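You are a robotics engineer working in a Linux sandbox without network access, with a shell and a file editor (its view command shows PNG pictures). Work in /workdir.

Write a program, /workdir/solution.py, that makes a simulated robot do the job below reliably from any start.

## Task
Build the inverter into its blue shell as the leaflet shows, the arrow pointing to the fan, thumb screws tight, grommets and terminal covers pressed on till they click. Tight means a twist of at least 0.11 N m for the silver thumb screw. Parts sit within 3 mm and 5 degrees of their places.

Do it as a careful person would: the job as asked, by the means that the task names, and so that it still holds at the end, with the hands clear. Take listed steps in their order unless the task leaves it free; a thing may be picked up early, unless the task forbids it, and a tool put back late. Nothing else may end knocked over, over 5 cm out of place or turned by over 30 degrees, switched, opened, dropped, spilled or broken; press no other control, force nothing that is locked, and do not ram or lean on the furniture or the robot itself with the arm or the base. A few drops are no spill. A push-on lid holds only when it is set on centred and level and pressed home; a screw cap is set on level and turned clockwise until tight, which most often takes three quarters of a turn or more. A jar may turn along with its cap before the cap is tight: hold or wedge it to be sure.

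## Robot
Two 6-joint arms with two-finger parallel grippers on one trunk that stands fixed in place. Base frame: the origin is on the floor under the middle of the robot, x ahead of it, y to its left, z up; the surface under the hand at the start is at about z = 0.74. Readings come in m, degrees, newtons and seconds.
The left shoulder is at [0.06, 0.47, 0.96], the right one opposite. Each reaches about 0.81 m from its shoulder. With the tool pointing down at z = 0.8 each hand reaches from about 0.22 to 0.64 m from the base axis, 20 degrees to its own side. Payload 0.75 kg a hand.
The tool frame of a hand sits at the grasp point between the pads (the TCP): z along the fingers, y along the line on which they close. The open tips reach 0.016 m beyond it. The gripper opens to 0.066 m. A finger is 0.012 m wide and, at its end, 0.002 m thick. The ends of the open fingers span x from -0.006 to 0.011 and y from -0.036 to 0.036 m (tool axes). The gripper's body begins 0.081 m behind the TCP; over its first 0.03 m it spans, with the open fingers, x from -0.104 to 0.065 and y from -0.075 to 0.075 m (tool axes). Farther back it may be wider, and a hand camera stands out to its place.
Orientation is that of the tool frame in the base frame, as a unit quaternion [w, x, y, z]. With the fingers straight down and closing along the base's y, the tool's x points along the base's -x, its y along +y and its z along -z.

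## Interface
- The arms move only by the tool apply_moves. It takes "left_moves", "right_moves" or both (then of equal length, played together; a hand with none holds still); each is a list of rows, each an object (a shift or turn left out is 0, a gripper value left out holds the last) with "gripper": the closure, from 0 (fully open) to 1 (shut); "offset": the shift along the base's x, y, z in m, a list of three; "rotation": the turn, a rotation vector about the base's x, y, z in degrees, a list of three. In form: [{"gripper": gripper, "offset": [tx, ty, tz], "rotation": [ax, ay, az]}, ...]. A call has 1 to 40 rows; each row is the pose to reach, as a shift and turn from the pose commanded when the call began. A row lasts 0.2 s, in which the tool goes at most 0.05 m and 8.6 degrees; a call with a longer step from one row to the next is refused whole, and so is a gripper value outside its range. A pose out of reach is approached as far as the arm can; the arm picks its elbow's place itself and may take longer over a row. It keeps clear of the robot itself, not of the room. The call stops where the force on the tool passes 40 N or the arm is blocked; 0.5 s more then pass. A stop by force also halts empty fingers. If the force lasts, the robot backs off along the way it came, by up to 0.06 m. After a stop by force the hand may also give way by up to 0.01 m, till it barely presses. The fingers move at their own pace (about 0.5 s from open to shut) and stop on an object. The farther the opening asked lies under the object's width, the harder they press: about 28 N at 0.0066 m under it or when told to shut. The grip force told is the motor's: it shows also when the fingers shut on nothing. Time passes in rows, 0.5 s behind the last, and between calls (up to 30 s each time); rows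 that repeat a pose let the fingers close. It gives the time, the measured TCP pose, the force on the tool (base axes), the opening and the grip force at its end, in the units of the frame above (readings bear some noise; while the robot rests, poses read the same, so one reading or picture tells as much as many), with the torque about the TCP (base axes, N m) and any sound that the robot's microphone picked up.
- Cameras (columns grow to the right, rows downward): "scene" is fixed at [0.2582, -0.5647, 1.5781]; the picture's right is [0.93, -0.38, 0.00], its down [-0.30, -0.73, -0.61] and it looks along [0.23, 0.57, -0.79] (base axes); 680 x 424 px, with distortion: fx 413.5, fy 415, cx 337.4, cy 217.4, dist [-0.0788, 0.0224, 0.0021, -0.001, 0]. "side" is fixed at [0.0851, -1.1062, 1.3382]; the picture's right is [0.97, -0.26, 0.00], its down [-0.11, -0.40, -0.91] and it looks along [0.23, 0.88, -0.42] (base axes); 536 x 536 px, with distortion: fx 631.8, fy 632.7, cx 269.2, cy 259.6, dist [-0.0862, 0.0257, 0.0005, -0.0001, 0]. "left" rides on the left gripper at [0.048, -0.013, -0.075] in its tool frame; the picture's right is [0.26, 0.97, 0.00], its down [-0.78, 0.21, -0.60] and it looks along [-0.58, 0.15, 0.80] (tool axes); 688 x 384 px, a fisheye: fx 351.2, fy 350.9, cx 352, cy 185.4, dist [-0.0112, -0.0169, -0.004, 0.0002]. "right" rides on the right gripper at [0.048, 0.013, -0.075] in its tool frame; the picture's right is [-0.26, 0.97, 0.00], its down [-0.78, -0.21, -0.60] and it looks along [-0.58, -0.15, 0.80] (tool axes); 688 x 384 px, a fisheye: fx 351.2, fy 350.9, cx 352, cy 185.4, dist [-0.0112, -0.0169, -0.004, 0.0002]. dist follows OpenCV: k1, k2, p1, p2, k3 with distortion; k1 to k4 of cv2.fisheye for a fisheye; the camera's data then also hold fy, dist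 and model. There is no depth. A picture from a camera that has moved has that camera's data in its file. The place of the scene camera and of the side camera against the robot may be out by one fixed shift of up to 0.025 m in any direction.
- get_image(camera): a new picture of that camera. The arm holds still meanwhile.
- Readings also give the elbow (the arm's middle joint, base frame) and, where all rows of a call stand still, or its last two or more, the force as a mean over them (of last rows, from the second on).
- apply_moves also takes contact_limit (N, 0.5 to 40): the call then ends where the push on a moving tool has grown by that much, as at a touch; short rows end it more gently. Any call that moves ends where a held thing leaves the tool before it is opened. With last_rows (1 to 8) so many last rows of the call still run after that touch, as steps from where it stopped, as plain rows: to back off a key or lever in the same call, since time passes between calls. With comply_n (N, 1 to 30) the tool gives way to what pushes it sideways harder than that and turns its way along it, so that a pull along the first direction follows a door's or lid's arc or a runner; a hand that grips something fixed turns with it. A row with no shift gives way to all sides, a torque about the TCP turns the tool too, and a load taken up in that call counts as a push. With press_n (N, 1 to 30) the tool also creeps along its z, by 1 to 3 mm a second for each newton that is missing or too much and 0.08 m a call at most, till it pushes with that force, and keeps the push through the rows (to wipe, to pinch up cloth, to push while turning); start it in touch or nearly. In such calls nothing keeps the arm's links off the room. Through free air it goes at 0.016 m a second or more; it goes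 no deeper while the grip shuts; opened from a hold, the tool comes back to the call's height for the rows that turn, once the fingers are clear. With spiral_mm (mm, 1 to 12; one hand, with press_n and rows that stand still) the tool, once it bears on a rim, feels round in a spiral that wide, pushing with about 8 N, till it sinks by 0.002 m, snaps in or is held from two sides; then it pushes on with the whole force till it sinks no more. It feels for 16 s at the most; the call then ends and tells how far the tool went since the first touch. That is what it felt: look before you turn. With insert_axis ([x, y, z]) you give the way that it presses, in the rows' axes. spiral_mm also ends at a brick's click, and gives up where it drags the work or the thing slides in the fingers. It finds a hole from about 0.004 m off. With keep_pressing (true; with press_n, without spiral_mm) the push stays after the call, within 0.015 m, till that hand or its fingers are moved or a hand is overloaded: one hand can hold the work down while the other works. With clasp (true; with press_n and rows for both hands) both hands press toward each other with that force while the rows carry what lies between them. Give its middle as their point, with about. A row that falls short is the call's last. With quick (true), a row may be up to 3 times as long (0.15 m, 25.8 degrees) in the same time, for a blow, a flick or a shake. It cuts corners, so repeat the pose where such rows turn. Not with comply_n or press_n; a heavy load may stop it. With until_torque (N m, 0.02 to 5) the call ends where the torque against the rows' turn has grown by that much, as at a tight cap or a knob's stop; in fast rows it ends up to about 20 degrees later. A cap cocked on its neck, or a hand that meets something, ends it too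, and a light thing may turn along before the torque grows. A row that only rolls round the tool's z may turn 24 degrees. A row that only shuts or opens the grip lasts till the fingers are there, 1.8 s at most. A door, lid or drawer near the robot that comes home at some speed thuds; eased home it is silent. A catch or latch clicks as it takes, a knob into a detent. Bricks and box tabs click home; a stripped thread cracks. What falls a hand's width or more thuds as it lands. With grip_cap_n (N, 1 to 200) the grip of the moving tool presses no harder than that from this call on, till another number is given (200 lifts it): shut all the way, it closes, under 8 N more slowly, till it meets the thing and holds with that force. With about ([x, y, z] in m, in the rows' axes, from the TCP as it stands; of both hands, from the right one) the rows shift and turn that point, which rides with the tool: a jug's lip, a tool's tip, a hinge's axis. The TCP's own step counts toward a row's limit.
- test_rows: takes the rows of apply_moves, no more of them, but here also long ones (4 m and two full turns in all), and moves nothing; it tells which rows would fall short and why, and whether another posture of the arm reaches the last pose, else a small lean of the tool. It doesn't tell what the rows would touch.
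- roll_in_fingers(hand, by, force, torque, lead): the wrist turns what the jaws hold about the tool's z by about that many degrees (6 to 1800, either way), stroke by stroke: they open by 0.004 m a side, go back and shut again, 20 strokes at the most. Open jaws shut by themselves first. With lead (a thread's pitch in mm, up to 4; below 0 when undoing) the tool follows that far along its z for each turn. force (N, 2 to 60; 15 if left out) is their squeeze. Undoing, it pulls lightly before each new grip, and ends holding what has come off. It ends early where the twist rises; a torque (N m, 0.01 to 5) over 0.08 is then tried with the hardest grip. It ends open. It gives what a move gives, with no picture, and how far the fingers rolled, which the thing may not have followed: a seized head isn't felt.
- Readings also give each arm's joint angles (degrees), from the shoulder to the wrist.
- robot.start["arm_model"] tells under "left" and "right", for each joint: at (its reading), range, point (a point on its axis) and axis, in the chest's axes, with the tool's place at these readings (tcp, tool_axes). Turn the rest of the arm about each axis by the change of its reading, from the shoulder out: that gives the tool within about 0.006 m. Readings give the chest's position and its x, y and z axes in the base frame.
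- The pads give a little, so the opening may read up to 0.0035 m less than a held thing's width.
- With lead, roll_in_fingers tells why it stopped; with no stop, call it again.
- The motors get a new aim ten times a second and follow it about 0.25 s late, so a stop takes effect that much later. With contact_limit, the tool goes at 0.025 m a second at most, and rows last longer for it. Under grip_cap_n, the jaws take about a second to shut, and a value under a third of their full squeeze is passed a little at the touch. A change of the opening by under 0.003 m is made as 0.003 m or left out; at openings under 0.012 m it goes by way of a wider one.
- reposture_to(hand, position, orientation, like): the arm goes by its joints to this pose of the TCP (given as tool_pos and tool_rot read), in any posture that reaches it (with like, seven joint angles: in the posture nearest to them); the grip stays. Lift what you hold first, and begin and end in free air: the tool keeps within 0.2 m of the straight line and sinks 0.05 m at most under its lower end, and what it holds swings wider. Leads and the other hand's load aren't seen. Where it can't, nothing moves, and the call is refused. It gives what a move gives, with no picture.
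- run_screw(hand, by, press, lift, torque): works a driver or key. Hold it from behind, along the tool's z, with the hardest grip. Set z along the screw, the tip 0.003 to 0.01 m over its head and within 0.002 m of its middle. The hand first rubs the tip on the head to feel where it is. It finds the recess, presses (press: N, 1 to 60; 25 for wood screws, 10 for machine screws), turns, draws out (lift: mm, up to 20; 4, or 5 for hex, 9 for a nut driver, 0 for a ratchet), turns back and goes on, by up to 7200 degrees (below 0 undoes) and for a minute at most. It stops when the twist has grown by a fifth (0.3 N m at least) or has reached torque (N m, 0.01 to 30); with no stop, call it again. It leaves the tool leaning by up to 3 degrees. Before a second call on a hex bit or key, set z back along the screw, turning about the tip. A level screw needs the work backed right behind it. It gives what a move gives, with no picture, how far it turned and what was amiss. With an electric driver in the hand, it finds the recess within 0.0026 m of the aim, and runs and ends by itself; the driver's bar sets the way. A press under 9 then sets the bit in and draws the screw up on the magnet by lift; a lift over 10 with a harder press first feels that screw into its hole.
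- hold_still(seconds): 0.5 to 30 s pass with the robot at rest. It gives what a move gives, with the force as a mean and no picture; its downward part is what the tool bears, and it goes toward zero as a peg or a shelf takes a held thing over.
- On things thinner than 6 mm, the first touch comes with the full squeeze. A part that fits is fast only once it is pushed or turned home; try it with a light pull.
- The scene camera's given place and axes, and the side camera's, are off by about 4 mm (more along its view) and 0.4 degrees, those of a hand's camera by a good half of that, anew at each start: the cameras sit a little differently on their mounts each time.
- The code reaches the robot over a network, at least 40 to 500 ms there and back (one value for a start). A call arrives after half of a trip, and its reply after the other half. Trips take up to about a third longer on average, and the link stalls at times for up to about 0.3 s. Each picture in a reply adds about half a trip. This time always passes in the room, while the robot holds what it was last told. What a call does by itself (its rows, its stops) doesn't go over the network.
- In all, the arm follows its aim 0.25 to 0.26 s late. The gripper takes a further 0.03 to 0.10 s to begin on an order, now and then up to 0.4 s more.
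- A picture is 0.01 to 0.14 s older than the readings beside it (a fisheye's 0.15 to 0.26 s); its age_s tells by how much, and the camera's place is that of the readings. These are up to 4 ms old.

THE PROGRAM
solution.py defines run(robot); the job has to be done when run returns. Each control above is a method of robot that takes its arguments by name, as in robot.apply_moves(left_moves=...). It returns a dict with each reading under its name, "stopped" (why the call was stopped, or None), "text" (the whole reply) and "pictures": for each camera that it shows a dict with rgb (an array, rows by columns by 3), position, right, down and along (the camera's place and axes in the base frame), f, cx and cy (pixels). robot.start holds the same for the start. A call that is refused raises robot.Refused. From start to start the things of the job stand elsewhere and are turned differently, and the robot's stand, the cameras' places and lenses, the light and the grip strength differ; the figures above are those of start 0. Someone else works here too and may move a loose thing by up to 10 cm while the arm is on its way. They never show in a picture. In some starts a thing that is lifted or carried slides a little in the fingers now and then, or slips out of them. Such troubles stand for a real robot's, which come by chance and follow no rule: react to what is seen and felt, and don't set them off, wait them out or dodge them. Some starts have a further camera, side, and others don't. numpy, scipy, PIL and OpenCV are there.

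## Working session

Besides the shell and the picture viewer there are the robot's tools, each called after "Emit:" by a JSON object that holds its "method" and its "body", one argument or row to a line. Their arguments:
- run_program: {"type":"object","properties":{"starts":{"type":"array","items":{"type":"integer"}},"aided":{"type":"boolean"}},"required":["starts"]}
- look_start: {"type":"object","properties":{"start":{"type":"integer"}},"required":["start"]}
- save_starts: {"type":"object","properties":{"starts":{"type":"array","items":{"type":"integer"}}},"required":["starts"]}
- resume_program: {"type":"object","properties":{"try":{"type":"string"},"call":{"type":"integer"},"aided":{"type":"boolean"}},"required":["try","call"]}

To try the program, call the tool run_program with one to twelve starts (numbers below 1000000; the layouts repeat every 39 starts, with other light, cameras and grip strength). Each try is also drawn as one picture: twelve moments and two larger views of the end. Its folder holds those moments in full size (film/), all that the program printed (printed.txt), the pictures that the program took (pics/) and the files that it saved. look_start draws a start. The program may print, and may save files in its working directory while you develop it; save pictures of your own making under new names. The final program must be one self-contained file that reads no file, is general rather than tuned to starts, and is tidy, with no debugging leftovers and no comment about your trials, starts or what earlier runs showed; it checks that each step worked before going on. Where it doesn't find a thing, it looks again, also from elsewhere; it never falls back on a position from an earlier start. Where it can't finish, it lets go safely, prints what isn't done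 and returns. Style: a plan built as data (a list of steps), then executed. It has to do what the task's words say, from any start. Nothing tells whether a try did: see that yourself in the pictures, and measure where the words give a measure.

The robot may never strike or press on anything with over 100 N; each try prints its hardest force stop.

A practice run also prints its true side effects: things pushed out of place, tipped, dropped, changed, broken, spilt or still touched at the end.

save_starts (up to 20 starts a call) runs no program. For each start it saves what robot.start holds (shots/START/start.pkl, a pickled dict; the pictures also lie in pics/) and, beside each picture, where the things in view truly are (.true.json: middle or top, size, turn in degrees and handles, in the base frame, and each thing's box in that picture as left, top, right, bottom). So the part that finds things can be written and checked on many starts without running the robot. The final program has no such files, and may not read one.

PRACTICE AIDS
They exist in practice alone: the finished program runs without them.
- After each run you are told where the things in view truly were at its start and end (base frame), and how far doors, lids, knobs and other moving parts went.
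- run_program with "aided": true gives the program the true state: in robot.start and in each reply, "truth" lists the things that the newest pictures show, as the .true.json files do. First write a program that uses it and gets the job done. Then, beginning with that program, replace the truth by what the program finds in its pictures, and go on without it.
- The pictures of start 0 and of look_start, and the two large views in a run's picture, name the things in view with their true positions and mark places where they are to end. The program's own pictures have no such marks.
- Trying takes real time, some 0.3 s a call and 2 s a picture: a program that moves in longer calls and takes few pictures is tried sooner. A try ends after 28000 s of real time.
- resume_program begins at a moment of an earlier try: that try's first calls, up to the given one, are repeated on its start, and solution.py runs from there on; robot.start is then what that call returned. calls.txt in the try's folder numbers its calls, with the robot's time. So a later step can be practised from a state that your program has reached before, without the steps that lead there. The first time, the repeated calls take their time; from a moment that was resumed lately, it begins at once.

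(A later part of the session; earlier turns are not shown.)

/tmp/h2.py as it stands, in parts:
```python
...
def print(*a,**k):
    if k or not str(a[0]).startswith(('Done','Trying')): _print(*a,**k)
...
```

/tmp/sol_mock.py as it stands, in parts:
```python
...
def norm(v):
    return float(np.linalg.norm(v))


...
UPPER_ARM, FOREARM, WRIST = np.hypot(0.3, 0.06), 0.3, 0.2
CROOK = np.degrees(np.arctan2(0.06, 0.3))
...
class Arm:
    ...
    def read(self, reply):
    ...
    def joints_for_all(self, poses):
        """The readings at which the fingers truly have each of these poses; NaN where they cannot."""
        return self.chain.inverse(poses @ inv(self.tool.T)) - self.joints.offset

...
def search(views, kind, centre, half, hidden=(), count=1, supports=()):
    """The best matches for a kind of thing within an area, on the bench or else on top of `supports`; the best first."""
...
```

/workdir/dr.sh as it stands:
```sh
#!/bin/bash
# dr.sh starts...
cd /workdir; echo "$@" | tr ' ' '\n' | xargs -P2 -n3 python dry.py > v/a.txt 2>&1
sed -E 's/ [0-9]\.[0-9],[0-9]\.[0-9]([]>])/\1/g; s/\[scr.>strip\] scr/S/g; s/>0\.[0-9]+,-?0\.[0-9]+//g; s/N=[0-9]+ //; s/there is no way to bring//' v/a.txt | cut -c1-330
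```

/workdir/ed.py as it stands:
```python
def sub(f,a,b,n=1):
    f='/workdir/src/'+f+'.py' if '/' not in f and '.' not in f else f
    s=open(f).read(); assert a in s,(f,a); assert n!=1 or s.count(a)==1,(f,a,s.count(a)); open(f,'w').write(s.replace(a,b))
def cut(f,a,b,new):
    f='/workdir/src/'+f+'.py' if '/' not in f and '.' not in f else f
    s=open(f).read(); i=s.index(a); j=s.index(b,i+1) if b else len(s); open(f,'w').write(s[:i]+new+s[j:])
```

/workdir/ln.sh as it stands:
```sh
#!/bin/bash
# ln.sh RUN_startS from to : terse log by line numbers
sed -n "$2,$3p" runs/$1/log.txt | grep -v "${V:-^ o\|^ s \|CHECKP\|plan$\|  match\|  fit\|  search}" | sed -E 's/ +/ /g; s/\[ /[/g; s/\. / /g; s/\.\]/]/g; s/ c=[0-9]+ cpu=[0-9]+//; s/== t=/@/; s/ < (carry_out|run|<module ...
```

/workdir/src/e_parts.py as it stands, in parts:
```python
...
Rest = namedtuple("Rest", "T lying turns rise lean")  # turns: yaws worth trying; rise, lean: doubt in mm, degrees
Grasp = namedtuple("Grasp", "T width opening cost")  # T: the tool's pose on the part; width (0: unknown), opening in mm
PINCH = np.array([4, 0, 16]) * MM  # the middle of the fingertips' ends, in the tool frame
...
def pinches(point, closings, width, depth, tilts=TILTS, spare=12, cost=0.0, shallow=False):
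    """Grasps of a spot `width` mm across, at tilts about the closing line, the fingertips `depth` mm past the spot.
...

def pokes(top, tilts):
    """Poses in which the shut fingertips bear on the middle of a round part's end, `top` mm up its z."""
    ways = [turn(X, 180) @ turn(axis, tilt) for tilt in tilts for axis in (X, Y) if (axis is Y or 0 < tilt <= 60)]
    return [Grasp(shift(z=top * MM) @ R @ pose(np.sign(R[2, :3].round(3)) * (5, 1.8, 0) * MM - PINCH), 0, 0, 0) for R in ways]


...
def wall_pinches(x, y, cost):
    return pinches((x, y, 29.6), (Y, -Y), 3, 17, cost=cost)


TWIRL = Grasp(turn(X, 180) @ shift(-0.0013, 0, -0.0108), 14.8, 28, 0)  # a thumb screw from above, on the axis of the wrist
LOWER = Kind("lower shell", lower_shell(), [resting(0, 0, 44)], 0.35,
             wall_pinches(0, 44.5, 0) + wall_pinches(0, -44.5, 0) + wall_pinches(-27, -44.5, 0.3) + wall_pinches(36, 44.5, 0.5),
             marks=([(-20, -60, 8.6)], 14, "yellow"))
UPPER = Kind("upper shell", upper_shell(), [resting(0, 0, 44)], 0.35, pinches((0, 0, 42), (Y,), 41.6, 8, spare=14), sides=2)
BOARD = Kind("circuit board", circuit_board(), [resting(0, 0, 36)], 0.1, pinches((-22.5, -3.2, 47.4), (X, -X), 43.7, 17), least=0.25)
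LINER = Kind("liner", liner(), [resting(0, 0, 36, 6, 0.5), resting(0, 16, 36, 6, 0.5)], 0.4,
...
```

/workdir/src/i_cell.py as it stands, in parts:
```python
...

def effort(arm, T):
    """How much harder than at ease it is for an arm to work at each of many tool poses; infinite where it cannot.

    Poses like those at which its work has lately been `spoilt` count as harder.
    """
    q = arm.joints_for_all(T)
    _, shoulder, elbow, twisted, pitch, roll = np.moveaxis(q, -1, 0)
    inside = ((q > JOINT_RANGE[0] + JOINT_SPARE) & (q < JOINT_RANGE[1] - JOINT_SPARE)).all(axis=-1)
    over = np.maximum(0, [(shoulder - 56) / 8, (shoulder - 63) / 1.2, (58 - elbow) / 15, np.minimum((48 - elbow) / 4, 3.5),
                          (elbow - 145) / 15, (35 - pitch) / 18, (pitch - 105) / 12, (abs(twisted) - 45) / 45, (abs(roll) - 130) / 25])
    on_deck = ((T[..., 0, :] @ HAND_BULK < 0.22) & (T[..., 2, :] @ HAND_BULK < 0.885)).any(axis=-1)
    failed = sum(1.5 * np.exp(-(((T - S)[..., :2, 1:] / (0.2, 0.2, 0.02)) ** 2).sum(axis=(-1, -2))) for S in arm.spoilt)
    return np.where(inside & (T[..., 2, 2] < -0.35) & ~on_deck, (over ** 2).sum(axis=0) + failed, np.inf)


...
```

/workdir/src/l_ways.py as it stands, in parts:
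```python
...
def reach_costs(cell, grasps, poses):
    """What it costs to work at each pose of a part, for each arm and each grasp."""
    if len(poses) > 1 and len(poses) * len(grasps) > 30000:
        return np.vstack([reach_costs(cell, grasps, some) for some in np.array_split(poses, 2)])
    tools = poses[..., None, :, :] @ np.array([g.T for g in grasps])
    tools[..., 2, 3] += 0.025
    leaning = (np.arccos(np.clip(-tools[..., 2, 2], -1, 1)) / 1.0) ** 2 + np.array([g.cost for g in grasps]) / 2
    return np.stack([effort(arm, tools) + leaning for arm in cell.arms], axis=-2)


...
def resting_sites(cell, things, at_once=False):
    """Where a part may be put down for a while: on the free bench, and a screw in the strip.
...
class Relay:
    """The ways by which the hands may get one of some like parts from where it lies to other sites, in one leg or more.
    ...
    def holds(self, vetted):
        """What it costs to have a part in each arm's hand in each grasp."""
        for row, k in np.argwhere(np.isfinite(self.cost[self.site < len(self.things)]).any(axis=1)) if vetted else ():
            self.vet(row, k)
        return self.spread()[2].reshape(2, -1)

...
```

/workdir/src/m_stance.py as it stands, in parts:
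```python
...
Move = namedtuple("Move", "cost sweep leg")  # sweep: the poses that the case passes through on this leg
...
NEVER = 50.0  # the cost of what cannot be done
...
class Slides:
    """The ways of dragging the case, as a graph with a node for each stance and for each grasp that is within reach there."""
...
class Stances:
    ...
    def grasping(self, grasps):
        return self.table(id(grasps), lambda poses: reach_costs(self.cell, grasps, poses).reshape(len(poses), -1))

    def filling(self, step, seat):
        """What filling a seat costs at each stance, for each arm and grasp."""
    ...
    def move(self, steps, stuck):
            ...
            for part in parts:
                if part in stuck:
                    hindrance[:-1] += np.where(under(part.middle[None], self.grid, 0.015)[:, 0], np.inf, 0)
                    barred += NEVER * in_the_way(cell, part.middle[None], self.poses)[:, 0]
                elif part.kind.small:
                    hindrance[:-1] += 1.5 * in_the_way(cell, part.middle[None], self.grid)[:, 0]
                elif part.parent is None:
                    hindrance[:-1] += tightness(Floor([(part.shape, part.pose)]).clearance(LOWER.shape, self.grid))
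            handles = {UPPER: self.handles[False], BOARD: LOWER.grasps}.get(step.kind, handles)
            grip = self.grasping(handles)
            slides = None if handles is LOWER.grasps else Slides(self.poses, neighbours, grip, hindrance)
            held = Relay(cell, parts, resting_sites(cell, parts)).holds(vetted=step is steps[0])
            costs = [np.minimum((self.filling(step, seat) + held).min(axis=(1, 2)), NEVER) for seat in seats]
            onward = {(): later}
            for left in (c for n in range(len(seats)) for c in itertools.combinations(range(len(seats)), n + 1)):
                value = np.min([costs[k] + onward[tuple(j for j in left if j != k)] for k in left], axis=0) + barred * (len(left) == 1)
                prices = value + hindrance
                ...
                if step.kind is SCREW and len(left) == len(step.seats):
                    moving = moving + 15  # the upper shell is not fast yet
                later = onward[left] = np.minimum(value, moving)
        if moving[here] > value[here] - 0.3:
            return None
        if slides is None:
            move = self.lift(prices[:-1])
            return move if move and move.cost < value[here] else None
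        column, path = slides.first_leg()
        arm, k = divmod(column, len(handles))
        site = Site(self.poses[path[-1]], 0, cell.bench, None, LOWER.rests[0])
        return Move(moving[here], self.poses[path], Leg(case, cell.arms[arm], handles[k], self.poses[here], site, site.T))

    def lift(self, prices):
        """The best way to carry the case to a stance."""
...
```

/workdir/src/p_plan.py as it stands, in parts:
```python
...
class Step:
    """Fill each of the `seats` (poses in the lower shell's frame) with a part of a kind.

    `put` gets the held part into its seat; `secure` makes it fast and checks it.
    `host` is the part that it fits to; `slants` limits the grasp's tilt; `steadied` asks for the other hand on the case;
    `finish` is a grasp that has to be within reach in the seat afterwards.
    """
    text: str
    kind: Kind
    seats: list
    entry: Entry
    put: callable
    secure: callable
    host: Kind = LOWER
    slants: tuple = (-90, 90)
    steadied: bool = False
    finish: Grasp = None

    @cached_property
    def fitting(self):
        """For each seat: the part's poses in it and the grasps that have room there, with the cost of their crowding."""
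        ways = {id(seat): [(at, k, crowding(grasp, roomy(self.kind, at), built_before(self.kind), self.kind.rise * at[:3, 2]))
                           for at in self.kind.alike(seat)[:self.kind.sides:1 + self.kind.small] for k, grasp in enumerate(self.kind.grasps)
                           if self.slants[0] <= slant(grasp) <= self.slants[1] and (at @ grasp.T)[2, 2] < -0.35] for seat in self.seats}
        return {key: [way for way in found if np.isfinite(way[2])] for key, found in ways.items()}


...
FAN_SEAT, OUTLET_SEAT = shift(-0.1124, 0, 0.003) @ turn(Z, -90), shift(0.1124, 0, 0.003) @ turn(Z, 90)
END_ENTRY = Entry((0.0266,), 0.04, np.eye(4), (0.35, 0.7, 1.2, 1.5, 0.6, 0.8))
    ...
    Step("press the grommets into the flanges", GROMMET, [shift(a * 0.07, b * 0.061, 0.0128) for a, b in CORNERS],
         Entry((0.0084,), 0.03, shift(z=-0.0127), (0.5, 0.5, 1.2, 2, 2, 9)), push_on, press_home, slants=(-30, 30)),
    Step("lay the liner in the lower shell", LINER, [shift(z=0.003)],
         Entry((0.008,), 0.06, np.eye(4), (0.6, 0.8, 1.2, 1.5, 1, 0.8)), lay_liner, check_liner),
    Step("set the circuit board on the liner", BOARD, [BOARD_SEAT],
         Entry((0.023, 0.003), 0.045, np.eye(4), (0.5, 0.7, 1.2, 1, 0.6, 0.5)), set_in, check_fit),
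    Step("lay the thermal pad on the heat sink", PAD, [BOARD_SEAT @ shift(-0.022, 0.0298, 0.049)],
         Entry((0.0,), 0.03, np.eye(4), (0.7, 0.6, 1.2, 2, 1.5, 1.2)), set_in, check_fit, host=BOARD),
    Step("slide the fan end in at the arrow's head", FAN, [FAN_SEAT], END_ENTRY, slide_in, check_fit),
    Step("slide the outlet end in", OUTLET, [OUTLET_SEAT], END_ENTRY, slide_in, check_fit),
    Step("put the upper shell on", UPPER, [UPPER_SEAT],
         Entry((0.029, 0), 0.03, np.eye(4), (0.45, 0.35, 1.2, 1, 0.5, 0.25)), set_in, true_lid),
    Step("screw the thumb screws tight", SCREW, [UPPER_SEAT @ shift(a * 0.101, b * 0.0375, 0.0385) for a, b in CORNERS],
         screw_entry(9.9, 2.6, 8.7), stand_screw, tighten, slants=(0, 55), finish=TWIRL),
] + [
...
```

```bash
cd /workdir && cat > /tmp/e1.py <<'EOF'
from ed import *
sub('src/e_parts.py','''Grasp = namedtuple("Grasp", "T width opening cost")  # T: the tool's pose on the part; width (0: unknown), opening in mm''',
'''Grasp = namedtuple("Grasp", "T width opening cost weight", defaults=[0])  # T: the tool's pose on the part; width (0: unknown), opening in mm''')
sub('src/e_parts.py','''def pokes(top, tilts):''','''def lifting(weight, grasps):
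    """Grasps that have to bear a weight (kg) which counts."""
    return [g._replace(weight=weight) for g in grasps]


def pokes(top, tilts):''')
sub('src/e_parts.py','''             wall_pinches(0, 44.5, 0) + wall_pinches(0, -44.5, 0) + wall_pinches(-27, -44.5, 0.3) + wall_pinches(36, 44.5, 0.5),''',
'''             lifting(0.27, wall_pinches(0, 44.5, 0) + wall_pinches(0, -44.5, 0) + wall_pinches(-27, -44.5, 0.3) + wall_pinches(36, 44.5, 0.5)),''')
sub('src/e_parts.py','''0.35, pinches((0, 0, 42), (Y,), 41.6, 8, spare=14), sides=2)''','''0.35, lifting(0.1, pinches((0, 0, 42), (Y,), 41.6, 8, spare=14)), sides=2)''')
sub('src/e_parts.py','''0.1, pinches((-22.5, -3.2, 47.4), (X, -X), 43.7, 17), least=0.25)''','''0.1,
             lifting(0.2, pinches((-22.5, -3.2, 47.4), (X, -X), 43.7, 17)), least=0.25)''')
sub('src/i_cell.py','''def effort(arm, T):
    """How much harder than at ease it is for an arm to work at each of many tool poses; infinite where it cannot.

    Poses like those at which its work has lately been `spoilt` count as harder.
    """
    q = arm.joints_for_all(T)
    _, shoulder, elbow, twisted, pitch, roll = np.moveaxis(q, -1, 0)
''','''def effort(arm, T, weight=0):
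    """How much harder than at ease it is for an arm to work at each of many tool poses; infinite where it cannot.

    Far out, the shoulder is too weak to lift a `weight`. Poses like those at which work has lately been `spoilt` count as harder.
    """
    q = arm.joints_for_all(T)
    _, shoulder, elbow, twisted, pitch, roll = np.moveaxis(q, -1, 0)
    moment = (1.2 + weight) * np.linalg.norm(T[..., :2, 3] - arm.chain.shoulder[:2], axis=-1)
    moment += 3.65 * UPPER_ARM * np.sin(np.radians(shoulder + CROOK)) + 2 * FOREARM * np.sin(np.radians(shoulder + elbow))
''')
sub('src/i_cell.py','''(abs(twisted) - 45) / 45, (abs(roll) - 130) / 25])''','''(abs(twisted) - 45) / 45, (abs(roll) - 130) / 25,
                          np.sign(weight) * np.minimum((moment - 2.37) / 0.022, 5)])''')
sub('src/l_ways.py','''    return np.stack([effort(arm, tools) + leaning for arm in cell.arms], axis=-2)''',
'''    return np.stack([effort(arm, tools, np.array([g.weight for g in grasps])) + leaning for arm in cell.arms], axis=-2)''')
cut('src/m_stance.py','''            handles = {UPPER: self.handles[False], BOARD''','''        column, path = slides''','''            handles = self.handles[False] if step.kind is UPPER else handles
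            slides = Slides(self.poses, neighbours, self.grasping(handles), hindrance)
            lifts = self.grasping(LOWER.grasps).min(axis=1) + (0 if step.light else np.inf)
            held = Relay(cell, parts, resting_sites(cell, parts)).holds(vetted=step is steps[0])
            costs = [np.minimum((self.filling(step, seat) + held).min(axis=(1, 2)), NEVER) for seat in seats]
            onward = {(): later}
            for left in (c for n in range(len(seats)) for c in itertools.combinations(range(len(seats)), n + 1)):
                value = np.min([costs[k] + onward[tuple(j for j in left if j != k)] for k in left], axis=0) + barred * (len(left) == 1)
                prices = value + hindrance
                lifted = 2 + lifts + (prices + lifts).min()
                dragged = slides.costs(np.minimum(prices, lifted)) + 1.5 * step.light + step.unsteady * (len(left) == len(step.seats))
                later = onward[left] = np.minimum(value, np.minimum(lifted, dragged))
        if lifted[here] < min(value[here] - 0.3, dragged[here]):
            move = self.lift(prices[:-1])
            return move if move and move.cost < value[here] else None
        if dragged[here] > value[here] - 0.3:
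            return None
''')
sub('src/m_stance.py','''        return Move(moving[here], self.poses''','''        return Move(dragged[here], self.poses''')
sub('src/p_plan.py','''    `finish` is a grasp that has to be within reach in the seat afterwards.
''','''    `finish` is a grasp that has to be within reach in the seat afterwards. Just before the step, the case may be `light` enough
    to be lifted; `unsteady` is the cost of moving it then, for what lies loose on it.
''')
sub('src/p_plan.py','''    finish: Grasp = None
''','''    finish: Grasp = None
    light: bool = False
    unsteady: float = 0
''')
sub('src/p_plan.py','push_on, press_home, slants=(-30, 30)),','push_on, press_home, slants=(-30, 30), light=True),')
sub('src/p_plan.py','lay_liner, check_liner),','lay_liner, check_liner, light=True),')
sub('src/p_plan.py','(0.5, 0.7, 1.2, 1, 0.6, 0.5)), set_in, check_fit),','(0.5, 0.7, 1.2, 1, 0.6, 0.5)), set_in, check_fit, light=True),')
sub('src/p_plan.py','[FAN_SEAT], END_ENTRY, slide_in, check_fit),','[FAN_SEAT], END_ENTRY, slide_in, check_fit, unsteady=20),')
sub('src/p_plan.py','[OUTLET_SEAT], END_ENTRY, slide_in, check_fit),','[OUTLET_SEAT], END_ENTRY, slide_in, check_fit, unsteady=20),')
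sub('src/p_plan.py','set_in, true_lid),','set_in, true_lid, unsteady=20),')
sub('src/p_plan.py','slants=(0, 55), finish=TWIRL),','slants=(0, 55), finish=TWIRL, unsteady=15),')
EOF
PYTHONPATH=$PYTHONPATH:. python /tmp/e1.py && cat ed.py && sed -n 118,160p src/m_stance.py && cat dev.py build.py
```

```text
def sub(f,a,b,n=1):
    f='/workdir/src/'+f+'.py' if '/' not in f and '.' not in f else f
    s=open(f).read(); assert a in s,(f,a); assert n!=1 or s.count(a)==1,(f,a,s.count(a)); open(f,'w').write(s.replace(a,b))
def cut(f,a,b,new):
    f='/workdir/src/'+f+'.py' if '/' not in f and '.' not in f else f
    s=open(f).read(); i=s.index(a); j=s.index(b,i+1) if b else len(s); open(f,'w').write(s[:i]+new+s[j:])
                cost[..., k] = np.minimum(cost[..., k], snug + reach)
            return cost + finishing(self.cell, step, poses @ seat)[:, None, None]

        steadying = self.grasping(FIN_GRASPS).reshape(len(self.poses), 2, -1).min(axis=2)[:, ::-1, None] / 2 if step.steadied else 0
        return self.table(id(seat), costs) + steadying

    def move(self, steps, stuck):
        """The move of the case that best serves the steps to come, or None if it had better stay.

        The steps are gone through backwards, to find what the rest of the job costs from each stance, later moves included.
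        """
        cell, case, here = self.cell, self.cell.one(LOWER), len(self.grid)
        self.poses = np.vstack([self.grid, levelled(case.pose)[None]])
        near = np.flatnonzero(strides(self.grid, self.poses[here]) < 0.25)
        neighbours = np.hstack([self.neighbours, (near, np.full(len(near), here))])
        later, hindrance, handles, radius = 0, np.r_[self.tight, 0], self.handles[True], np.r_[np.full(here, 0.3), 0.12]
        for step in steps[::-1]:
            parts, seats = loose(cell, step.kind), free_seats(cell, step)
            barred = sum((NEVER * (strides(self.poses, T) < radius) for failed, T in self.barred if failed is step), 0 * radius)
            for part in parts:
                if part in stuck:
                    hindrance[:-1] += np.where(under(part.middle[None], self.grid, 0.015)[:, 0], np.inf, 0)
                    barred += NEVER * in_the_way(cell, part.middle[None], self.poses)[:, 0]
                elif part.kind.small:
                    hindrance[:-1] += 1.5 * in_the_way(cell, part.middle[None], self.grid)[:, 0]
                elif part.parent is None:
                    hindrance[:-1] += tightness(Floor([(part.shape, part.pose)]).clearance(LOWER.shape, self.grid))
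            handles = self.handles[False] if step.kind is UPPER else handles
            slides = Slides(self.poses, neighbours, self.grasping(handles), hindrance)
            lifts = self.grasping(LOWER.grasps).min(axis=1) + (0 if step.light else np.inf)
            held = Relay(cell, parts, resting_sites(cell, parts)).holds(vetted=step is steps[0])
            costs = [np.minimum((self.filling(step, seat) + held).min(axis=(1, 2)), NEVER) for seat in seats]
            onward = {(): later}
            for left in (c for n in range(len(seats)) for c in itertools.combinations(range(len(seats)), n + 1)):
                value = np.min([costs[k] + onward[tuple(j for j in left if j != k)] for k in left], axis=0) + barred * (len(left) == 1)
                prices = value + hindrance
                lifted = 2 + lifts + (prices + lifts).min()
                dragged = slides.costs(np.minimum(prices, lifted)) + 1.5 * step.light + step.unsteady * (len(left) == len(step.seats))
                later = onward[left] = np.minimum(value, np.minimum(lifted, dragged))
        if lifted[here] < min(value[here] - 0.3, dragged[here]):
            move = self.lift(prices[:-1])
            return move if move and move.cost < value[here] else None
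        if dragged[here] > value[here] - 0.3:
import os; os.environ["OMP_NUM_THREADS"]=os.environ["OPENBLAS_NUM_THREADS"]="1"
import pickle,glob,json,os,sys,time
for _f in sorted(glob.glob('/workdir/src/*.py')): exec(compile(open(_f).read(),_f,'exec'))
from mont import montage
np.set_printoptions(linewidth=200,precision=2,suppress=True)
def load(run,name='log'): return pickle.load(open(glob.glob(f'/workdir/runs/{run}*/{name}.pkl')[0],'rb'))
def overlay(view,items,scale=2,crop=None,gamma=0.75):
    im=(255*(view.rgb[:,:,::-1]/255.)**gamma).astype(np.uint8)
    im=cv2.resize(im,None,fx=scale,fy=scale,interpolation=cv2.INTER_CUBIC)
    cols=[(0,0,255),(0,255,0),(255,0,255),(0,255,255),(255,255,0)]
    for k,(shape,T) in enumerate(items):
        Tc=inv(view.T)@T
        idx=shape.outline(inv(Tc)[:3,3]); P=apply(Tc,shape.samples[idx,:3]); uv=view.pixels(P[P[:,2]>.01])
        for u,v in (uv+.5)*scale-.5:
            if -5<u<1e4 and -5<v<1e4: cv2.circle(im,(int(round(u)),int(round(v))),0 if scale<2.5 else 1,cols[k%5],-1)
    if crop is not None:
        x0,y0,x1,y1=[int(c*scale) for c in crop]; im=im[y0:y1,x0:x1]
    return np.ascontiguousarray(im)
def crop_at(v,p,half=50,scale=3,items=()):
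    u,w=np.clip(v.project(np.array(p)).astype(int),half,v.size-half)
    return overlay(v,items,scale,(u-half,w-half,u+half,w+half))
def rect(v,F,o,ax,ay,x,y,res=5,gamma=.6,step=10):
    xs=np.arange(x[0],x[1],1/res); ys=np.arange(y[1],y[0],-1/res); P=np.array(o)+xs[None,:,None]*np.array(ax)+ys[:,None,None]*np.array(ay)
    uv=v.project(apply(F,P*MM)).astype(np.float32); im=cv2.remap(v.rgb[:,:,::-1].copy(),uv[...,0],uv[...,1],cv2.INTER_CUBIC); im=(255*(im/255.)**gamma).astype(np.uint8)
    for a in range(-400,400,step):
        for b in range(-400,400,step):
            if x[0]<a<x[1] and y[0]<b<y[1]: cv2.circle(im,(int((a-x[0])*res),int((y[1]-b)*res)),1,(0,255,255),-1)
        if x[0]<a<x[1]: cv2.putText(im,str(a),(int((a-x[0])*res)-10,im.shape[0]-4),0,.35,(0,255,0),1)
        if y[0]<a<y[1]: cv2.putText(im,str(a),(1,int((y[1]-a)*res)+4),0,.35,(0,255,0),1)
    return im
def tune(make,params,obs,fixed=(),rounds=(4,3,2,2),prior=1.0,verbose=True):
    """obs: list of dict(view,T,spread[,guess,extra]); joint fit of the dims and each pose (Schur)"""
    P=dict(params); names=[k for k in P if k not in fixed]; P0=dict(P)
    for o in obs: o.setdefault('guess',o['T'].copy())
    for reach in rounds:
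        H=np.eye(len(names))/prior**2/25; b=np.array([P0[k]-P[k] for k in names])/prior**2/25; cov=[]
        sh=make(**P); S=sh.samples; D=[]
        for k in names:
            s2=make(**{**P,k:P[k]+0.01}); d=np.zeros((len(S),3))
            for si,(a,c) in enumerate(zip(sh.solids,s2.solids)):
                dc=(c.corners-a.corners)/0.01
                if not np.abs(dc).max()>1e-9 or not a.drawn: continue
                rows=np.flatnonzero(S[:,13]==si); j=0
                for e in a.edges:
                    cnt=max(1,round(norm(e[1]-e[0])/sh.spacing)); t=((np.arange(cnt)+.5)/cnt)[:,None]
                    i0=np.abs(a.corners-e[0]).sum(1).argmin(); i1=np.abs(a.corners-e[1]).sum(1).argmin()
                    d[rows[j:j+cnt]]=dc[i0]*(1-t)+dc[i1]*t; j+=cnt
            D.append(d)
        D=np.array(D)
        for o in obs:
            v=o['view']
            f=fit_shape(v,sh,o['guess'],o['spread'],(reach,),start=o['T'],hidden_by=o.get('hid',())); o['T']=f.T; o['cover']=f.cover; cov.append(f.cover)
            sa=inv(v.T)@f.T; e=find_edges(v,sh,sa,reach,[(a,inv(v.T)@b_) for a,b_ in o.get('hid',())])
            if len(e.index)<6: continue
            miss,J=edge_misfit(v,sa,e); sc=max(.6,reach/3); w=e.weights/(1+(miss/sc)**2)**2
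            Jd=np.einsum('knj,nj->nk',D[:,e.index],J[:,:3])
            pr=np.linalg.inv(o['spread']); A=pr+J.T@(w[:,None]*J); B=J.T@(w[:,None]*Jd); g=J.T@(w*miss)-pr@twist(inv(o['guess'])@f.T)
            H+=Jd.T@(w[:,None]*Jd)-B.T@np.linalg.solve(A,B); b+=Jd.T@(w*miss)-B.T@np.linalg.solve(A,g)
        st=np.linalg.solve(H,b)
        for k,s in zip(names,st): P[k]+=s
    sd=np.sqrt(np.diag(np.linalg.inv(H)))
    if verbose: print('cover',np.round(np.percentile(cov,[0,10,50,90]),2),', '.join(f'{k}={P[k]:.2f}'+(f'(±{s:.1f})' if s>.15 else '') for k,s in zip(names,sd)))
    return P
def read_pic(path):
    p=json.load(open(path[:-3]+'json')); p['rgb']=cv2.imread(path)[:,:,::-1].copy(); return p
def start_of(s): return pickle.load(open(f'/workdir/shots/{s}/start.pkl','rb'))
def obs(run,n):
    d=pickle.load(open(glob.glob(f'/workdir/runs/{run}/o{n:03d}.pkl')[0],'rb')); p=dict(d['pic']); p['rgb']=cv2.imdecode(p['rgb'],1)
    v=View(p); v.T=d['T']; v.things=d['things']; v.gap=d['gap']; v.M=d['M']; v.side=d['side']; v.load=d['load']; v.note=d.get('note'); v.tool=d.get('tool'); v.n=n
    w,h=v.size; rays=v.rays(np.stack(np.meshgrid(np.arange(1,w,3),np.arange(1,h,3)),-1))
    hid=(fingers(round(v.gap*2)/2).cast(v.M[:3,3],rays@v.M[:3,:3].T)[1]>=0)|(rays[:,2]<.5)
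    v.clear=1-cv2.dilate(cv2.resize(hid.reshape((h+1)//3,-1).astype(np.uint8),(w,h),interpolation=cv2.INTER_NEAREST),np.ones((5,5),np.uint8)); return v
def all_obs(run): return [obs(run,int(f[-7:-4])) for f in sorted(glob.glob(f'/workdir/runs/{run}*/o???.pkl'))]
def poses(v,k): return [T for n,T in v.things if n==k]
def survey_log(s,run='027'):
    d=pickle.load(open(f'/workdir/runs/{run}_start{s}/log.pkl','rb'))
    for l in d['log']: l['pic']=dict(l['pic'],rgb=cv2.imdecode(l['pic']['rgb'],1))
    for k,p in d['start']['pictures'].items(): p['rgb']=cv2.imdecode(p['rgb'],1)
    return d
def replay(s,run='027'):
    d=survey_log(s,run)
    class R: start=d['start']
    cell=Cell(R); [a.sight_fingers(d['start']['pictures'][a.side]) for a in cell.arms]; shots=[]
    for l in d['log'][1:]:
        a=cell.arms[l['side']=='right']; a.read(l['reply']); v=a.take(l['pic']); v.arm,v.reply=a,l['reply']; shots.append(v)
    tr={(t['name'],tuple(t['centre'])):t for l in d['log'] for t in l['truth']}
    return cell,shots,list(tr.values())

def calibrated(s):
    cell,V,tr=replay(s); c=pickle.load(open(f'/workdir/v/cal{s}.pkl','rb')); K={k.name:k for k in list(globals().values()) if isinstance(k,Kind)}
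    for v,T in zip(V,c['T']): v.T=T
    return V,tr,[(n,K[n].shape,T) for n,T in c['things']],[(Shape([Solid(o,'any') for o in sh]),T) for sh,T in c['B']]
KINDS={k.name:k for k in list(globals().values()) if isinstance(k,Kind)}
def ob(run,n):
    d=pickle.load(open(glob.glob(f'/workdir/runs/{run}/o{n:03d}.pkl')[0],'rb')); p=dict(d['pic']); p['rgb']=cv2.imdecode(p['rgb'],1)
    v=View(p,list(d['greys'])); v.__dict__.update({k:d[k] for k in d if k not in('pic','greys')}); v.n=n; v.bounds=[(Shape([Solid(o,'any') for o in sh]),T) for sh,T in d['bounds']]
    w,h=v.size; rays=v.rays(np.stack(np.meshgrid(np.arange(1,w,3),np.arange(1,h,3)),-1))
    hid=(fingers(round(v.gap*2)/2).cast(v.M[:3,3],rays@v.M[:3,:3].T)[1]>=0)|(rays[:,2]<.5)
    v.clear=1-cv2.dilate(cv2.resize(hid.reshape((h+1)//3,-1).astype(np.uint8),(w,h),interpolation=cv2.INTER_NEAREST),np.ones((5,5),np.uint8)); return v
def drawn(v,scale=1.0,bare=False):
    im=cv2.resize((255*(v.rgb[:,:,::-1]/255.)**.75).astype(np.uint8),None,fx=scale,fy=scale,interpolation=cv2.INTER_CUBIC)
    for k in [] if bare else v.fits+v.missed:
        n,T=v.things[k]; shape=KINDS[n].shape; col=(0,0,255) if k in v.missed else (0,255,255) if k==v.load else (0,255,0)
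        Tc=inv(v.T)@T; P=apply(Tc,shape.samples[shape.outline(inv(Tc)[:3,3]),:3]); uv=((v.pixels(P[P[:,2]>.01])+.5)*scale).astype(int)
        uv=uv[(uv>=0).all(1)&(uv<im.shape[1::-1]).all(1)]; im[uv[:,1],uv[:,0]]=col
    return im
import sys,glob
"""build.py [extra files]: concatenates src/*.py (all, or those before the letter given as -x) and extras into solution.py"""
args=sys.argv[1:]; upto='z'
if args and args[0].startswith('-'): upto=args.pop(0)[1]
s=''.join(open(f).read() for f in sorted(glob.glob('/workdir/src/*.py')) if f.split('/')[-1][0]<=upto)
for a in args: s+='\n\n'+open(a).read()
if args: s='import os; os.environ["OMP_NUM_THREADS"]=os.environ["OPENBLAS_NUM_THREADS"]="1"\n'+s
open('/workdir/solution.py','w').write(s); compile(s,'solution.py','exec'); print(len(s.splitlines()),'lines')
```

```bash
cd /workdir && cat > /tmp/e2.py <<'EOF'
from ed import *
sub('src/m_stance.py','''            return move if move and move.cost < value[here] else None
        if dragged''','''            if move and move.cost < value[here]:
                return move
            dragged = slides.costs(prices) + 1.5
        if dragged''')
EOF
PYTHONPATH=$PYTHONPATH:. python /tmp/e2.py && time ./dr.sh 4 10 15 17 21 23
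```

```text
4 187 33s worst=2.9 groL groL [sheL/90] [groL] groL [groL] groL linL [sheL/0] cirL15 theL-15 fanR30 [scrR] [scrR>strip] [covR] <dragL 0.47,0.04/-105> outR-10 uppR30:0.3,2.9 scrL20 <dragL 0.47,0.16/90> scrL55 [scrL] scrL55 [scrR*] scrL55 redR45 blaR-50
17 160 37s worst=3.2 <dragL 0.57,0.10/150> groL [groR] groL [groR] [scrL] [groR*] [scrR] [sheL/90] groR [sheR/60 16.2,0.9] [sheR/0] [groL] groR [covR] [sheR/0] [linL] linR-15:1.1,1.1 [sheR/90 0.4,26.9] [sheL/75] cirL-30 <dragL 0.55,0.10/0> [padL] theL-15 fanR40:0.7,1.2 <dragL 0.51,-0.02/-90> outR-10 uppR30:0.3,3.2 scrL55:0.5,1.3
10 187 39s worst=3.2 [sheL/180 25.9,0.3] groL [scrL] [sheL/165] [groR] groL [groR] [sheL/90] groR [groR] [scrR>strip] [covR] [sheR/75 25.3,0.3] groR [sheR/90] linL15:1.1,2.1 [sheL/75] cirL30 <dragL 0.55,0.10/0> [padL] theL-15 fanR40:0.7,1.2 <dragL 0.51,-0.02/-90> outR-10 uppR30:0.3,3.2 scrR20 scrL55 <dragL 0.55,0.00/0> <dragR 0.
21 247 37s worst=3.8 [scrL*] groL groL [groL] groL [groL] groL linL [scrR>strip] [sheL/-45] cirL theL fanR-30 outR-10:0.0,3.8 [sheR] uppL-30:2.1,0.7 scrL20 scrR55:0.4,1.4 <dragL 0.44,0.10/90> [scrL] scrL55 [scrL*] [scrR] scrL55 redR-45 blaR-50
15 221 37s worst=0.9 groL groR [sheL/75] groL [groR] groL linL cirL15 [scrR] <dragL 0.41,-0.02/105> [padL] theL-15 fanR20 outR30 uppR15 scrR45 scrR45 [scrR] scrR45 [scrR] scrL55 redR-45 blaR-45
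23 247 37s worst=0.9 groL groR [sheR/75] groR [sheR/105] [groL] groL linL [sheR/90] cirL15 <dragL 0.45,-0.04/105> [padL] theL-30 fanR20 outR30 uppR15 scrR55 [scrL] scrL45 [scrR] scrR45 [scrL] scrL45 redR-45 blaR-45
real	1m52.395s
user	3m37.330s
sys	0m1.693s
```

```bash
cd /workdir && (./dr.sh $(seq 0 38) > v/dry_all.txt 2>&1 &) ; W=200 ./ln.sh 044_start56 1000 1050 | cut -c1-170
```

```text
 entered 0.0087 [-1.2 -0.2 4.2 -0.8 -0.6 1.4] F [-10.4 -3.3 -2 ] gap 13.3
 sunk True [-1.2 -0.2 4.2 -0.8 -0.7 1.4] F [-10.4 -3.3 -2 ] gap 13.3
 TROUBLE ('the fingers did not shut on ',) @ take_head < tighten
 located low[504 -18 776] y-91 t0 -> low[505 -19 776] y-91 t0 true[509 -14 769] y-90 t0
 head [-0.9 0.2 4.4] TO[0 -0.5 5.6] y28 t0
 wind 280 False got 279 gap 13.5 moved [3.2 3 18.2]
 TROUBLE ('the fingers did not shut on ',) @ take_head < tighten
 TROUBLE ("a place is out of the right arm's reach",) @ reach < line < glide < draw_back < tighten
 located low[505 -19 776] y-91 t0 -> low[504 -21 776] y-92 t0 true[509 -16 769] y-92 t0
 head [-0.4 -0.4 3.7] TO[-0.2 0 4.6] y23 t0
 wind 280 False got 279 gap 13.5 moved [3.2 -2 -0.3]
 head [-0.4 -0.4 3.3] TO[-0.3 1 4.6] y10 t0
 wind 280 False got 280 gap 13.3 moved [2.2 -0.9 -0.4]
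 head [-0.2 -0.5 2.8] TO[-0.2 0 3.6] y3 t0
 wind 280 False got 279 gap 13.3 moved [1.4 -5.7 -1.4]
 head [-0.4 -0.7 2.4] TO[0.2 -0.2 3.6] y-1 t0
 wind 280 False got 279 gap 13.5 moved [-3.2 -4.2 -0.8]
 TROUBLE ('the fingers did not shut on ',) @ take_head < tighten
 located low[504 -21 776] y-92 t0 -> low[500 -25 776] y-95 t0 true[504 -20 769] y-95 t0
```

```bash
cd /workdir && W=200 ./ln.sh 044_start56 1120 1170 | cut -c1-170; echo; W=260 ./ln.sh 044_start73 1040 1125 | cut -c1-230
```

```text
 TROUBLE ('there is no way to bring ',) @ fetch
FAILED thumb screw enough
STEP thumb screw 3013
@3013 take red[374 -151 749] y15 t0 right tilt 45 w 18.8 q [28.2 53.8 75.3 39.9 79.1 43.7]
 shut 18.1 [0.6 -0.3 1.5 0.1 0.1 0.1] red[374 -151 750] y60 t0 true[685 -409 749] y29 t0
 inhand 18.1 [-0.1 0.7 -1.3 -1.4 -0.1 -0.1]
@3033 bring red to seat [448 -6 784.7] q [62.8 52.4 68.1 -51.2 51.2 100.1]
 TROUBLE ('the left hand cannot hold the case',) @ steadied < __enter__ < push_on
@3039 put back red [-0.2 0.7 -1.4 -1.4 -0.1 -0.1]
@3039 bring red to bench [365 -15 749.4] q [70.6 48.6 84.4 -58.3 47 116.1]
 entered 0.0 [0.5 -1 0.3 -0.3 0.5 0 ] F [-1 -3.8 0.7] gap 18.1
 sunk True [0.5 -0.9 0.4 -0.4 0.5 0.1] F [-1 -3.8 0.7] gap 18.1
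@3053 seek red
@3063 inspect red cover [365.2 -18.9 749.4] -0.0
 -> red[365 -19 749] y89 t90 true[685 -409 749] y29 t0
 sought red[365 -19 749] y89 t90 true[685 -409 749] y29 t0
 located low[579 15 776] y-3 t0 -> low[579 15 776] y-2 t0 true[584 21 769] y-2 t0
@3069 take red[365 -19 749] y89 t90 right tilt 80 w 18.8 q [52.8 57.6 53.6 10.6 73.1 -126.9]
 shut 17.9 [-0.1 0.2 -1.1 -0.1 0.2 -0.2] red[365 -19 749] y-90 t90 true[685 -409 749] y29 t0
 inhand 17.9 [0 -1 -0.1 -0.5 0.1 0 ]
@3106 bring red to seat [447.2 -6.6 785 ] q [49.4 49.3 64.3 3.4 46.8 54.3]
 TROUBLE ('the left hand cannot hold the case',) @ steadied < __enter__ < push_on
@3113 put back red [-0.1 -1 0 -0.2 0.1 0 ]
@3113 bring red to bench [365 -15 749.4] q [58.9 50.2 68.7 -7.7 54.4 66.3]

 !! 3011.7 fingers rolled: 20.0 | strokes: 2 | stopped: the twist at the wrist rose to the torque asked for
 bears True
STEP thumb screw 3015
@3015 take red[477 -359 750] y0 t0 right tilt -55 w 18.8 q [-5.3 50.9 88.5 47.9 76.9 -139.9]
 shut 18.0 [0.5 0.6 0 0 -0.1 0.3] red[477 -359 750] y-165 t0 true[777 -331 749] y78 t0
 inhand 18.0 [0 -0.3 0.4 -0.1 0 0 ]
@3038 bring red to seat [424 32.8 785.2] q [61.7 46.4 77.8 -42.4 29.7 -117 ]
@3045 take low[525 120 776] y29 t0 left tilt -22 w 41.6 q [43.1 51.3 56.6 -20.5 68.7 83.7]
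 shut 41.5 [-0.1 -0.1 -0.7 0.2 -0.1 -0.1] low[525 120 776] y29 t0 true[521 120 769] y29 t0
 entered 0.017 [0 1.4 14 1 -0.3 -0.4] F [0.8 0.9 -1.3] gap 18.0
 sunk True [0 1.3 14 1.1 -0.3 -0.4] F [0.8 0.9 -1.3] gap 18.0
 !! 3082.5 stopped in row 4 (right hand): the held thing left the tool
 TROUBLE ('the right hand was stopped in row 4 (right hand): the held thing left the tool',) @ play < spy < push < press < push_on
 press 25 12/13:13.9 18/18:7.6 30/31:3.3 -2/3:-14.8 -2/3:-14.8 False
 TROUBLE ("a place is out of the right arm's reach",) @ reach < line < glide < back_out < push_on
 located low[525 120 776] y29 t0 -> low[525 120 776] y29 t0 true[519 118 769] y30 t0
@3104 seek red
@3108 inspect red cover [387.2 36.3 749.5] -0.0
 -> red[388 35 749] y0 t0 true[777 -331 749] y78 t0
 sought red[388 35 749] y0 t0 true[777 -331 749] y78 t0
@3112 take red[388 35 749] y0 t0 left tilt -35 w 18.8 q [63.5 46.1 85.4 -46.6 44.5 102.7]
 shut 18.0 [-1.2 -0.6 -0.1 -0.1 0.3 0.1] red[388 35 749] y90 t0 true[777 -331 749] y78 t0
 inhand 18.0 [0 0.3 -0.5 0.4 0 0 ]
@3132 bring red to seat [423.9 30.2 784.9] q [67.8 65.8 49.4 -53.4 84.6 -61.7]
 TROUBLE ('the right hand cannot hold the case',) @ steadied < __enter__ < push_on
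@3140 put back red [0 0.3 -1 0.8 0.1 0 ]
@3140 bring red to bench [425 -25 749.5] q [61 53 70.5 -40.9 40.1 80 ]
 entered 0.0 [1.5 0.7 0.9 0.4 -0.5 -0.4] F [1.2 0.4 -1.2] gap 18.0
 sunk True [1.5 0.5 1.1 0.4 -0.4 -0.3] F [1.2 0.4 -1.2] gap 18.0
 result red True [2.4 1.4 -0.1 0 0 0 ] true[777 -331 749] y78 t0
 located low[523 119 776] y30 t0 -> low[523 119 776] y30 t0 true[519 118 769] y30 t0
@3169 take red[424 -22 749] y75 t0 left tilt 45 w 18.8 q [65.9 58.4 65.5 -54.2 52.9 -75.2]
 shut 18.3 [-0.5 -0.6 0.8 0.1 0 0.2] red[425 -22 749] y-90 t0 true[777 -331 749] y78 t0
 inhand 18.3 [0.1 1.1 -0.1 -1.4 0 0 ]
@3194 bring red to seat [423.2 30.5 784.9] q [65.1 52.1 70.9 -52.4 63.9 133.9]
 TROUBLE ('the right hand cannot hold the case',) @ steadied < __enter__ < push_on
@3203 put back red [0.1 1.2 -0.1 -1.1 0 0 ]
@3203 bring red to bench [400 -15 749.4] q [67.3 54.8 71.1 -53.9 52.3 107.1]
 entered 0.0 [0.5 -0.7 0.7 0 0.4 -1.1] F [0.9 -2.5 -0.9] gap 18.3
```

```bash
cd /workdir && cat > /tmp/cov.py <<'EOF'
import glob,re,sys
for D in sorted(glob.glob('runs/%s_*'%sys.argv[1])):
    L=open(D+'/log.txt').read()
    if 'STEP thumb' not in L: continue
    L=L[L.index('STEP thumb'):]; print('##',D[5:])
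    row=''
    for l in L.split('\n'):
        l=re.sub(r' +',' ',l).replace('[ ','[')
        if m:=re.search(r'take (red|blk)\S* .* t(\d+) (left|right) tilt (\S+)',l): tk=f'{m[1]} t{m[2]} {m[3][0]}{m[4]}'
        elif m:=re.search(r'bring (red|blk) to seat .* q (\[.*\])',l): row=tk+' q'+re.sub(r'\.\d?','',m[2])
        elif m:=re.search(r'poke (red|blk)',l): row='   poke'
        elif m:=re.search(r'(sunk \w+|rub \S+ from \S+) (\[.*?\])',l): row+=' '+(m[1][5] if m[1][0]=='s' else 'rub')+(' '.join(m[2].split()[:3])+']' if m[1][0]=='s' else '')
        elif l.startswith(' press'): print(row,'|',l[7:]); row='   '
EOF
python /tmp/cov.py 044 | cut -c1-230
```

```text
## 044_start49
red t0 r45 q[66 58 56 -48 45 105] T[-0.6 -1.2 14.8] | 25 4/10:14.3 10/12:2.7 25/26:1.4 20/28:1.6 2/3:1.9 True
blk t0 r45 q[66 61 52 -53 35 118] T[-0.3 -0.1 14.] | 25 5/6:7.7 13/14:1.5 24/26:-1.7 30/33:-2.8 25/32:-3.0 4/6:-2.5 True
## 044_start56
## 044_start60
red t0 r-50 q[32 50 71 49 54 83] T[1.2 0.1 14.1] | 25 2/8:7.6 15/18:1.7 25/28:-0.9 15/19:-1.0 0/4:-0.4 True
blk t0 r-50 q[34 41 89 56 48 76] rub T[1.2 -1.2 8.2] | 25 -0/11:1.9 19/21:0.9 29/31:-0.5 16/17:-0.4 3/8:-0.4 True
## 044_start62
red t0 r-35 q[17 47 85 63 63 53] T[-0.3 -0.8 14.3] | 25 0/3:4.3 14/14:-1.4 10/10:-1.4 2/5:-1.1 True
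blk t0 r-45 q[20 42 90 50 66 72] T[-0.3 -0.4 13.6] | 25 0/8:4.0 17/17:-0.3 25/25:-2.0 16/18:-1.8 1/2:-1.6 True
## 044_start66
red t0 r-45 q[17 41 93 55 63 69] T[0. -0.6 13.8] | 25 1/5:4.4 15/18:-0.4 10/11:-0.3 0/3:-0.1 True
blk t0 r45 q[20 33 109 58 56 -114] rub T[-1.3 -1.5 10.3] | 25 1/6:2.8 17/18:-0.9 29/30:-2.0 15/17:-1.6 2/5:-1.1 True
## 044_start68
## 044_start70
red t0 r45 q[23 46 79 51 58 -107] T[2. -0.5 13.9] | 25 4/7:7.7 16/17:0.6 24/27:-0.5 28/31:-2.1 17/18:-1.9 0/4:-1.6 True
blk t0 r45 q[24 39 95 56 52 -115] rub rub T[-0.4 -1.3 6.8] | 25 2/7:0.6 19/20:-1.9 11/14:-1.5 2/7:-1.4 True
## 044_start73
red t0 r-55 q[61 46 77 -42 29 -117 ] T[0. 1.3 14.] | 25 12/13:13.9 18/18:7.6 30/31:3.3 -2/3:-14.8 -2/3:-14.8 False
red t90 r80 q[46 53 60 29 52 1] T[0.6 -1. 14.5] | 25 27/28:13.2 27/27:12.7 0/2:13.1 False
red t90 r80 q[46 53 60 30 52 0] T[-0.2 -0.7 14.8] | 25 25/25:14.1 27/27:12.8 1/3:13.3 False
blk t0 r-55 q[66 51 66 -36 37 -121] T[0.4 1.5 14.6] | 25 17/17:13.6 34/36:13.0 18/20:13.3 10/13:13.3 False
## 044_start75
red t0 r45 q[68 51 67 -47 33 72] T[-1. -1.9 14.] | 25 19/21:12.0 17/18:4.0 20/22:-13.6 -3/8:-17.5 False
    T[0.3 -0.3 13.4] | 25 5/5:7.0 6/8:-10.8 15/16:-28.5 -15/18:-34.5 False
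red t90 r80 q[53 49 62 13 52 16] T[1. -0.7 14.1] | 25 22/23:14.1 34/35:12.7 2/2:11.6 False
red t0 r45 q[69 45 82 -61 38 75] T[-0.4 0.3 14.1] | 25 3/6:10.9 17/18:7.4 24/26:2.2 22/24:2.9 5/7:3.1 True
blk t0 r45 q[69 46 78 -52 29 78] T[-0.4 -0.4 12.4] | 25 10/12:11.5 13/16:7.2 27/27:5.4 22/23:5.5 8/11:5.6 True
## 044_start76
red t0 r-35 q[45 61 59 75 32 100] T[1.7 -0.3 14.3] | 25 6/7:12.9 5/10:10.1 18/19:6.9 25/25:5.1 22/23:5.3 3/4:5.4 True
blk t0 r45 q[50 57 59 52 35 -55] T[0.4 1.6 12.8] | 25 -10/13:8.4 13/15:6.5 21/22:3.6 36/36:2.3 22/23:2.5 5/5:3.4 True
```

```bash
cd /workdir && W=200 ./ln.sh 044_start56 790 1003 | grep -v "wind\|head\|bore\|rub\|shut\|inhand" | cut -c1-150; cat v/dry_all.txt
```

```text
@1902 take up[511 -21 791] y-88 t0 right tilt 30 w 41.6 q [36.7 56.1 50.3 31.5 56.8 114.6]
STEP upper shell 1939
@1939 take scr1[367 -89 747] y-151 t89 right tilt 55 w 14.8 q [63 57.4 61.2 -25.7 81.2 135 ]
@1959 bring scr1 to seat [474.8 -122 808.7] q [58.7 58.3 59 -51.8 82.9 -57.7]
 touch [0.1 -0.4 0.7] scr1[475 -127 817] y-134 t0 true[478 -118 831] y121 t0
 entered 0.0087 [1.1 0 8.4 -0.5 0.3 0.5] F [-2.1 -2.9 0.6] gap 13.3
 sunk True [-0.3 -0.4 4.7 -0.1 0 -0.3] F [-0.8 2 0.2] gap 13.3
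 !! 2144.9 stopped in row 11 (right hand): the torque grew by the amount asked
 !! 2165.7 fingers rolled: 29.0 | strokes: 2 | stopped: the twist at the wrist rose to the torque asked for
 bears True
@2169 take scr2[378 -23 747] y63 t90 right tilt -115 w 0 q [61.9 47 79.5 -29.8 43.1 83.1]
@2193 bring scr2 to bench [365 55 747.4] q [54.7 52.1 68.4 24.7 38.9 -47.7]
 entered 0.0 [-1.2 -3 0.4 -0.9 -0.2 0.5] F [-6 -6.2 -0.7] gap 15.6
 sunk True [-1.4 -3 0.1 -0.9 -0.2 0.5] F [-6 -6.2 -0.7] gap 15.6
@2210 seek scr2
@2220 inspect thumb screw [360.1 45.2 747.4] -0.0
 -> scr2[358 46 747] y146 t90 true[364 49 747] y148 t90
 sought scr2[358 46 747] y146 t90 true[364 49 747] y148 t90
@2223 take scr2[358 46 747] y146 t90 left tilt 55 w 14.8 q [41.3 46.9 84.2 42.6 53 -109.9]
@2242 bring scr2 to seat [470.4 80.3 809.2] q [25.6 59.2 57.4 53.8 79.5 66.7]
 touch [0 -0.1 0.2] scr2[468 75 817] y149 t1 true[475 87 832] y44 t1
 entered 0.0087 [0.3 -0.3 5.5 -0.2 -0.5 0.2] F [10.3 -4.2 -2.6] gap 13.3
 sunk True [0.4 -0.1 4 0 0 0.2] F [14.4 -6.3 -1.9] gap 13.3
 !! 2400.2 stopped in row 12 (left hand): the torque grew by the amount asked
 !! 2420.8 fingers rolled: 33.0 | strokes: 2 | stopped: the twist at the wrist rose to the torque asked for
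 bears True
@2424 take scr3[704 -241 747] y12 t90 right tilt -132 w 0 q [24.9 61.4 56.3 -37.5 27.9 60.1]
@2447 bring scr3 to bench [365 -15 747.4] q [71 55.6 69.1 -46.6 61.1 114.4]
 entered 0.0 [1.4 -0.9 0.8 -0.2 0.7 -0.3] F [-1 -3.8 -0.8] gap 21.5
 sunk True [1.5 -1.1 0.8 -0.1 1.1 -0.2] F [-1 -3.8 -0.8] gap 21.5
@2464 seek scr3
@2473 inspect thumb screw [366.9 -11.9 747.4] -0.0
 -> scr3[368 -11 747] y-4 t90 true[373 -7 747] y175 t90
 sought scr3[368 -11 747] y-4 t90 true[373 -7 747] y175 t90
@2476 take scr3[368 -11 747] y-4 t90 right tilt 55 w 14.8 q [48.1 41.8 94.6 58.5 23.3 -83.8]
@2504 bring scr3 to seat [540.8 -120.2 808.4] q [18.5 59.1 57.5 62 70.5 71.5]
 touch [0.1 -0.4 0.7] scr3[541 -127 822] y14 t0 true[547 -116 829] y-61 t1
```

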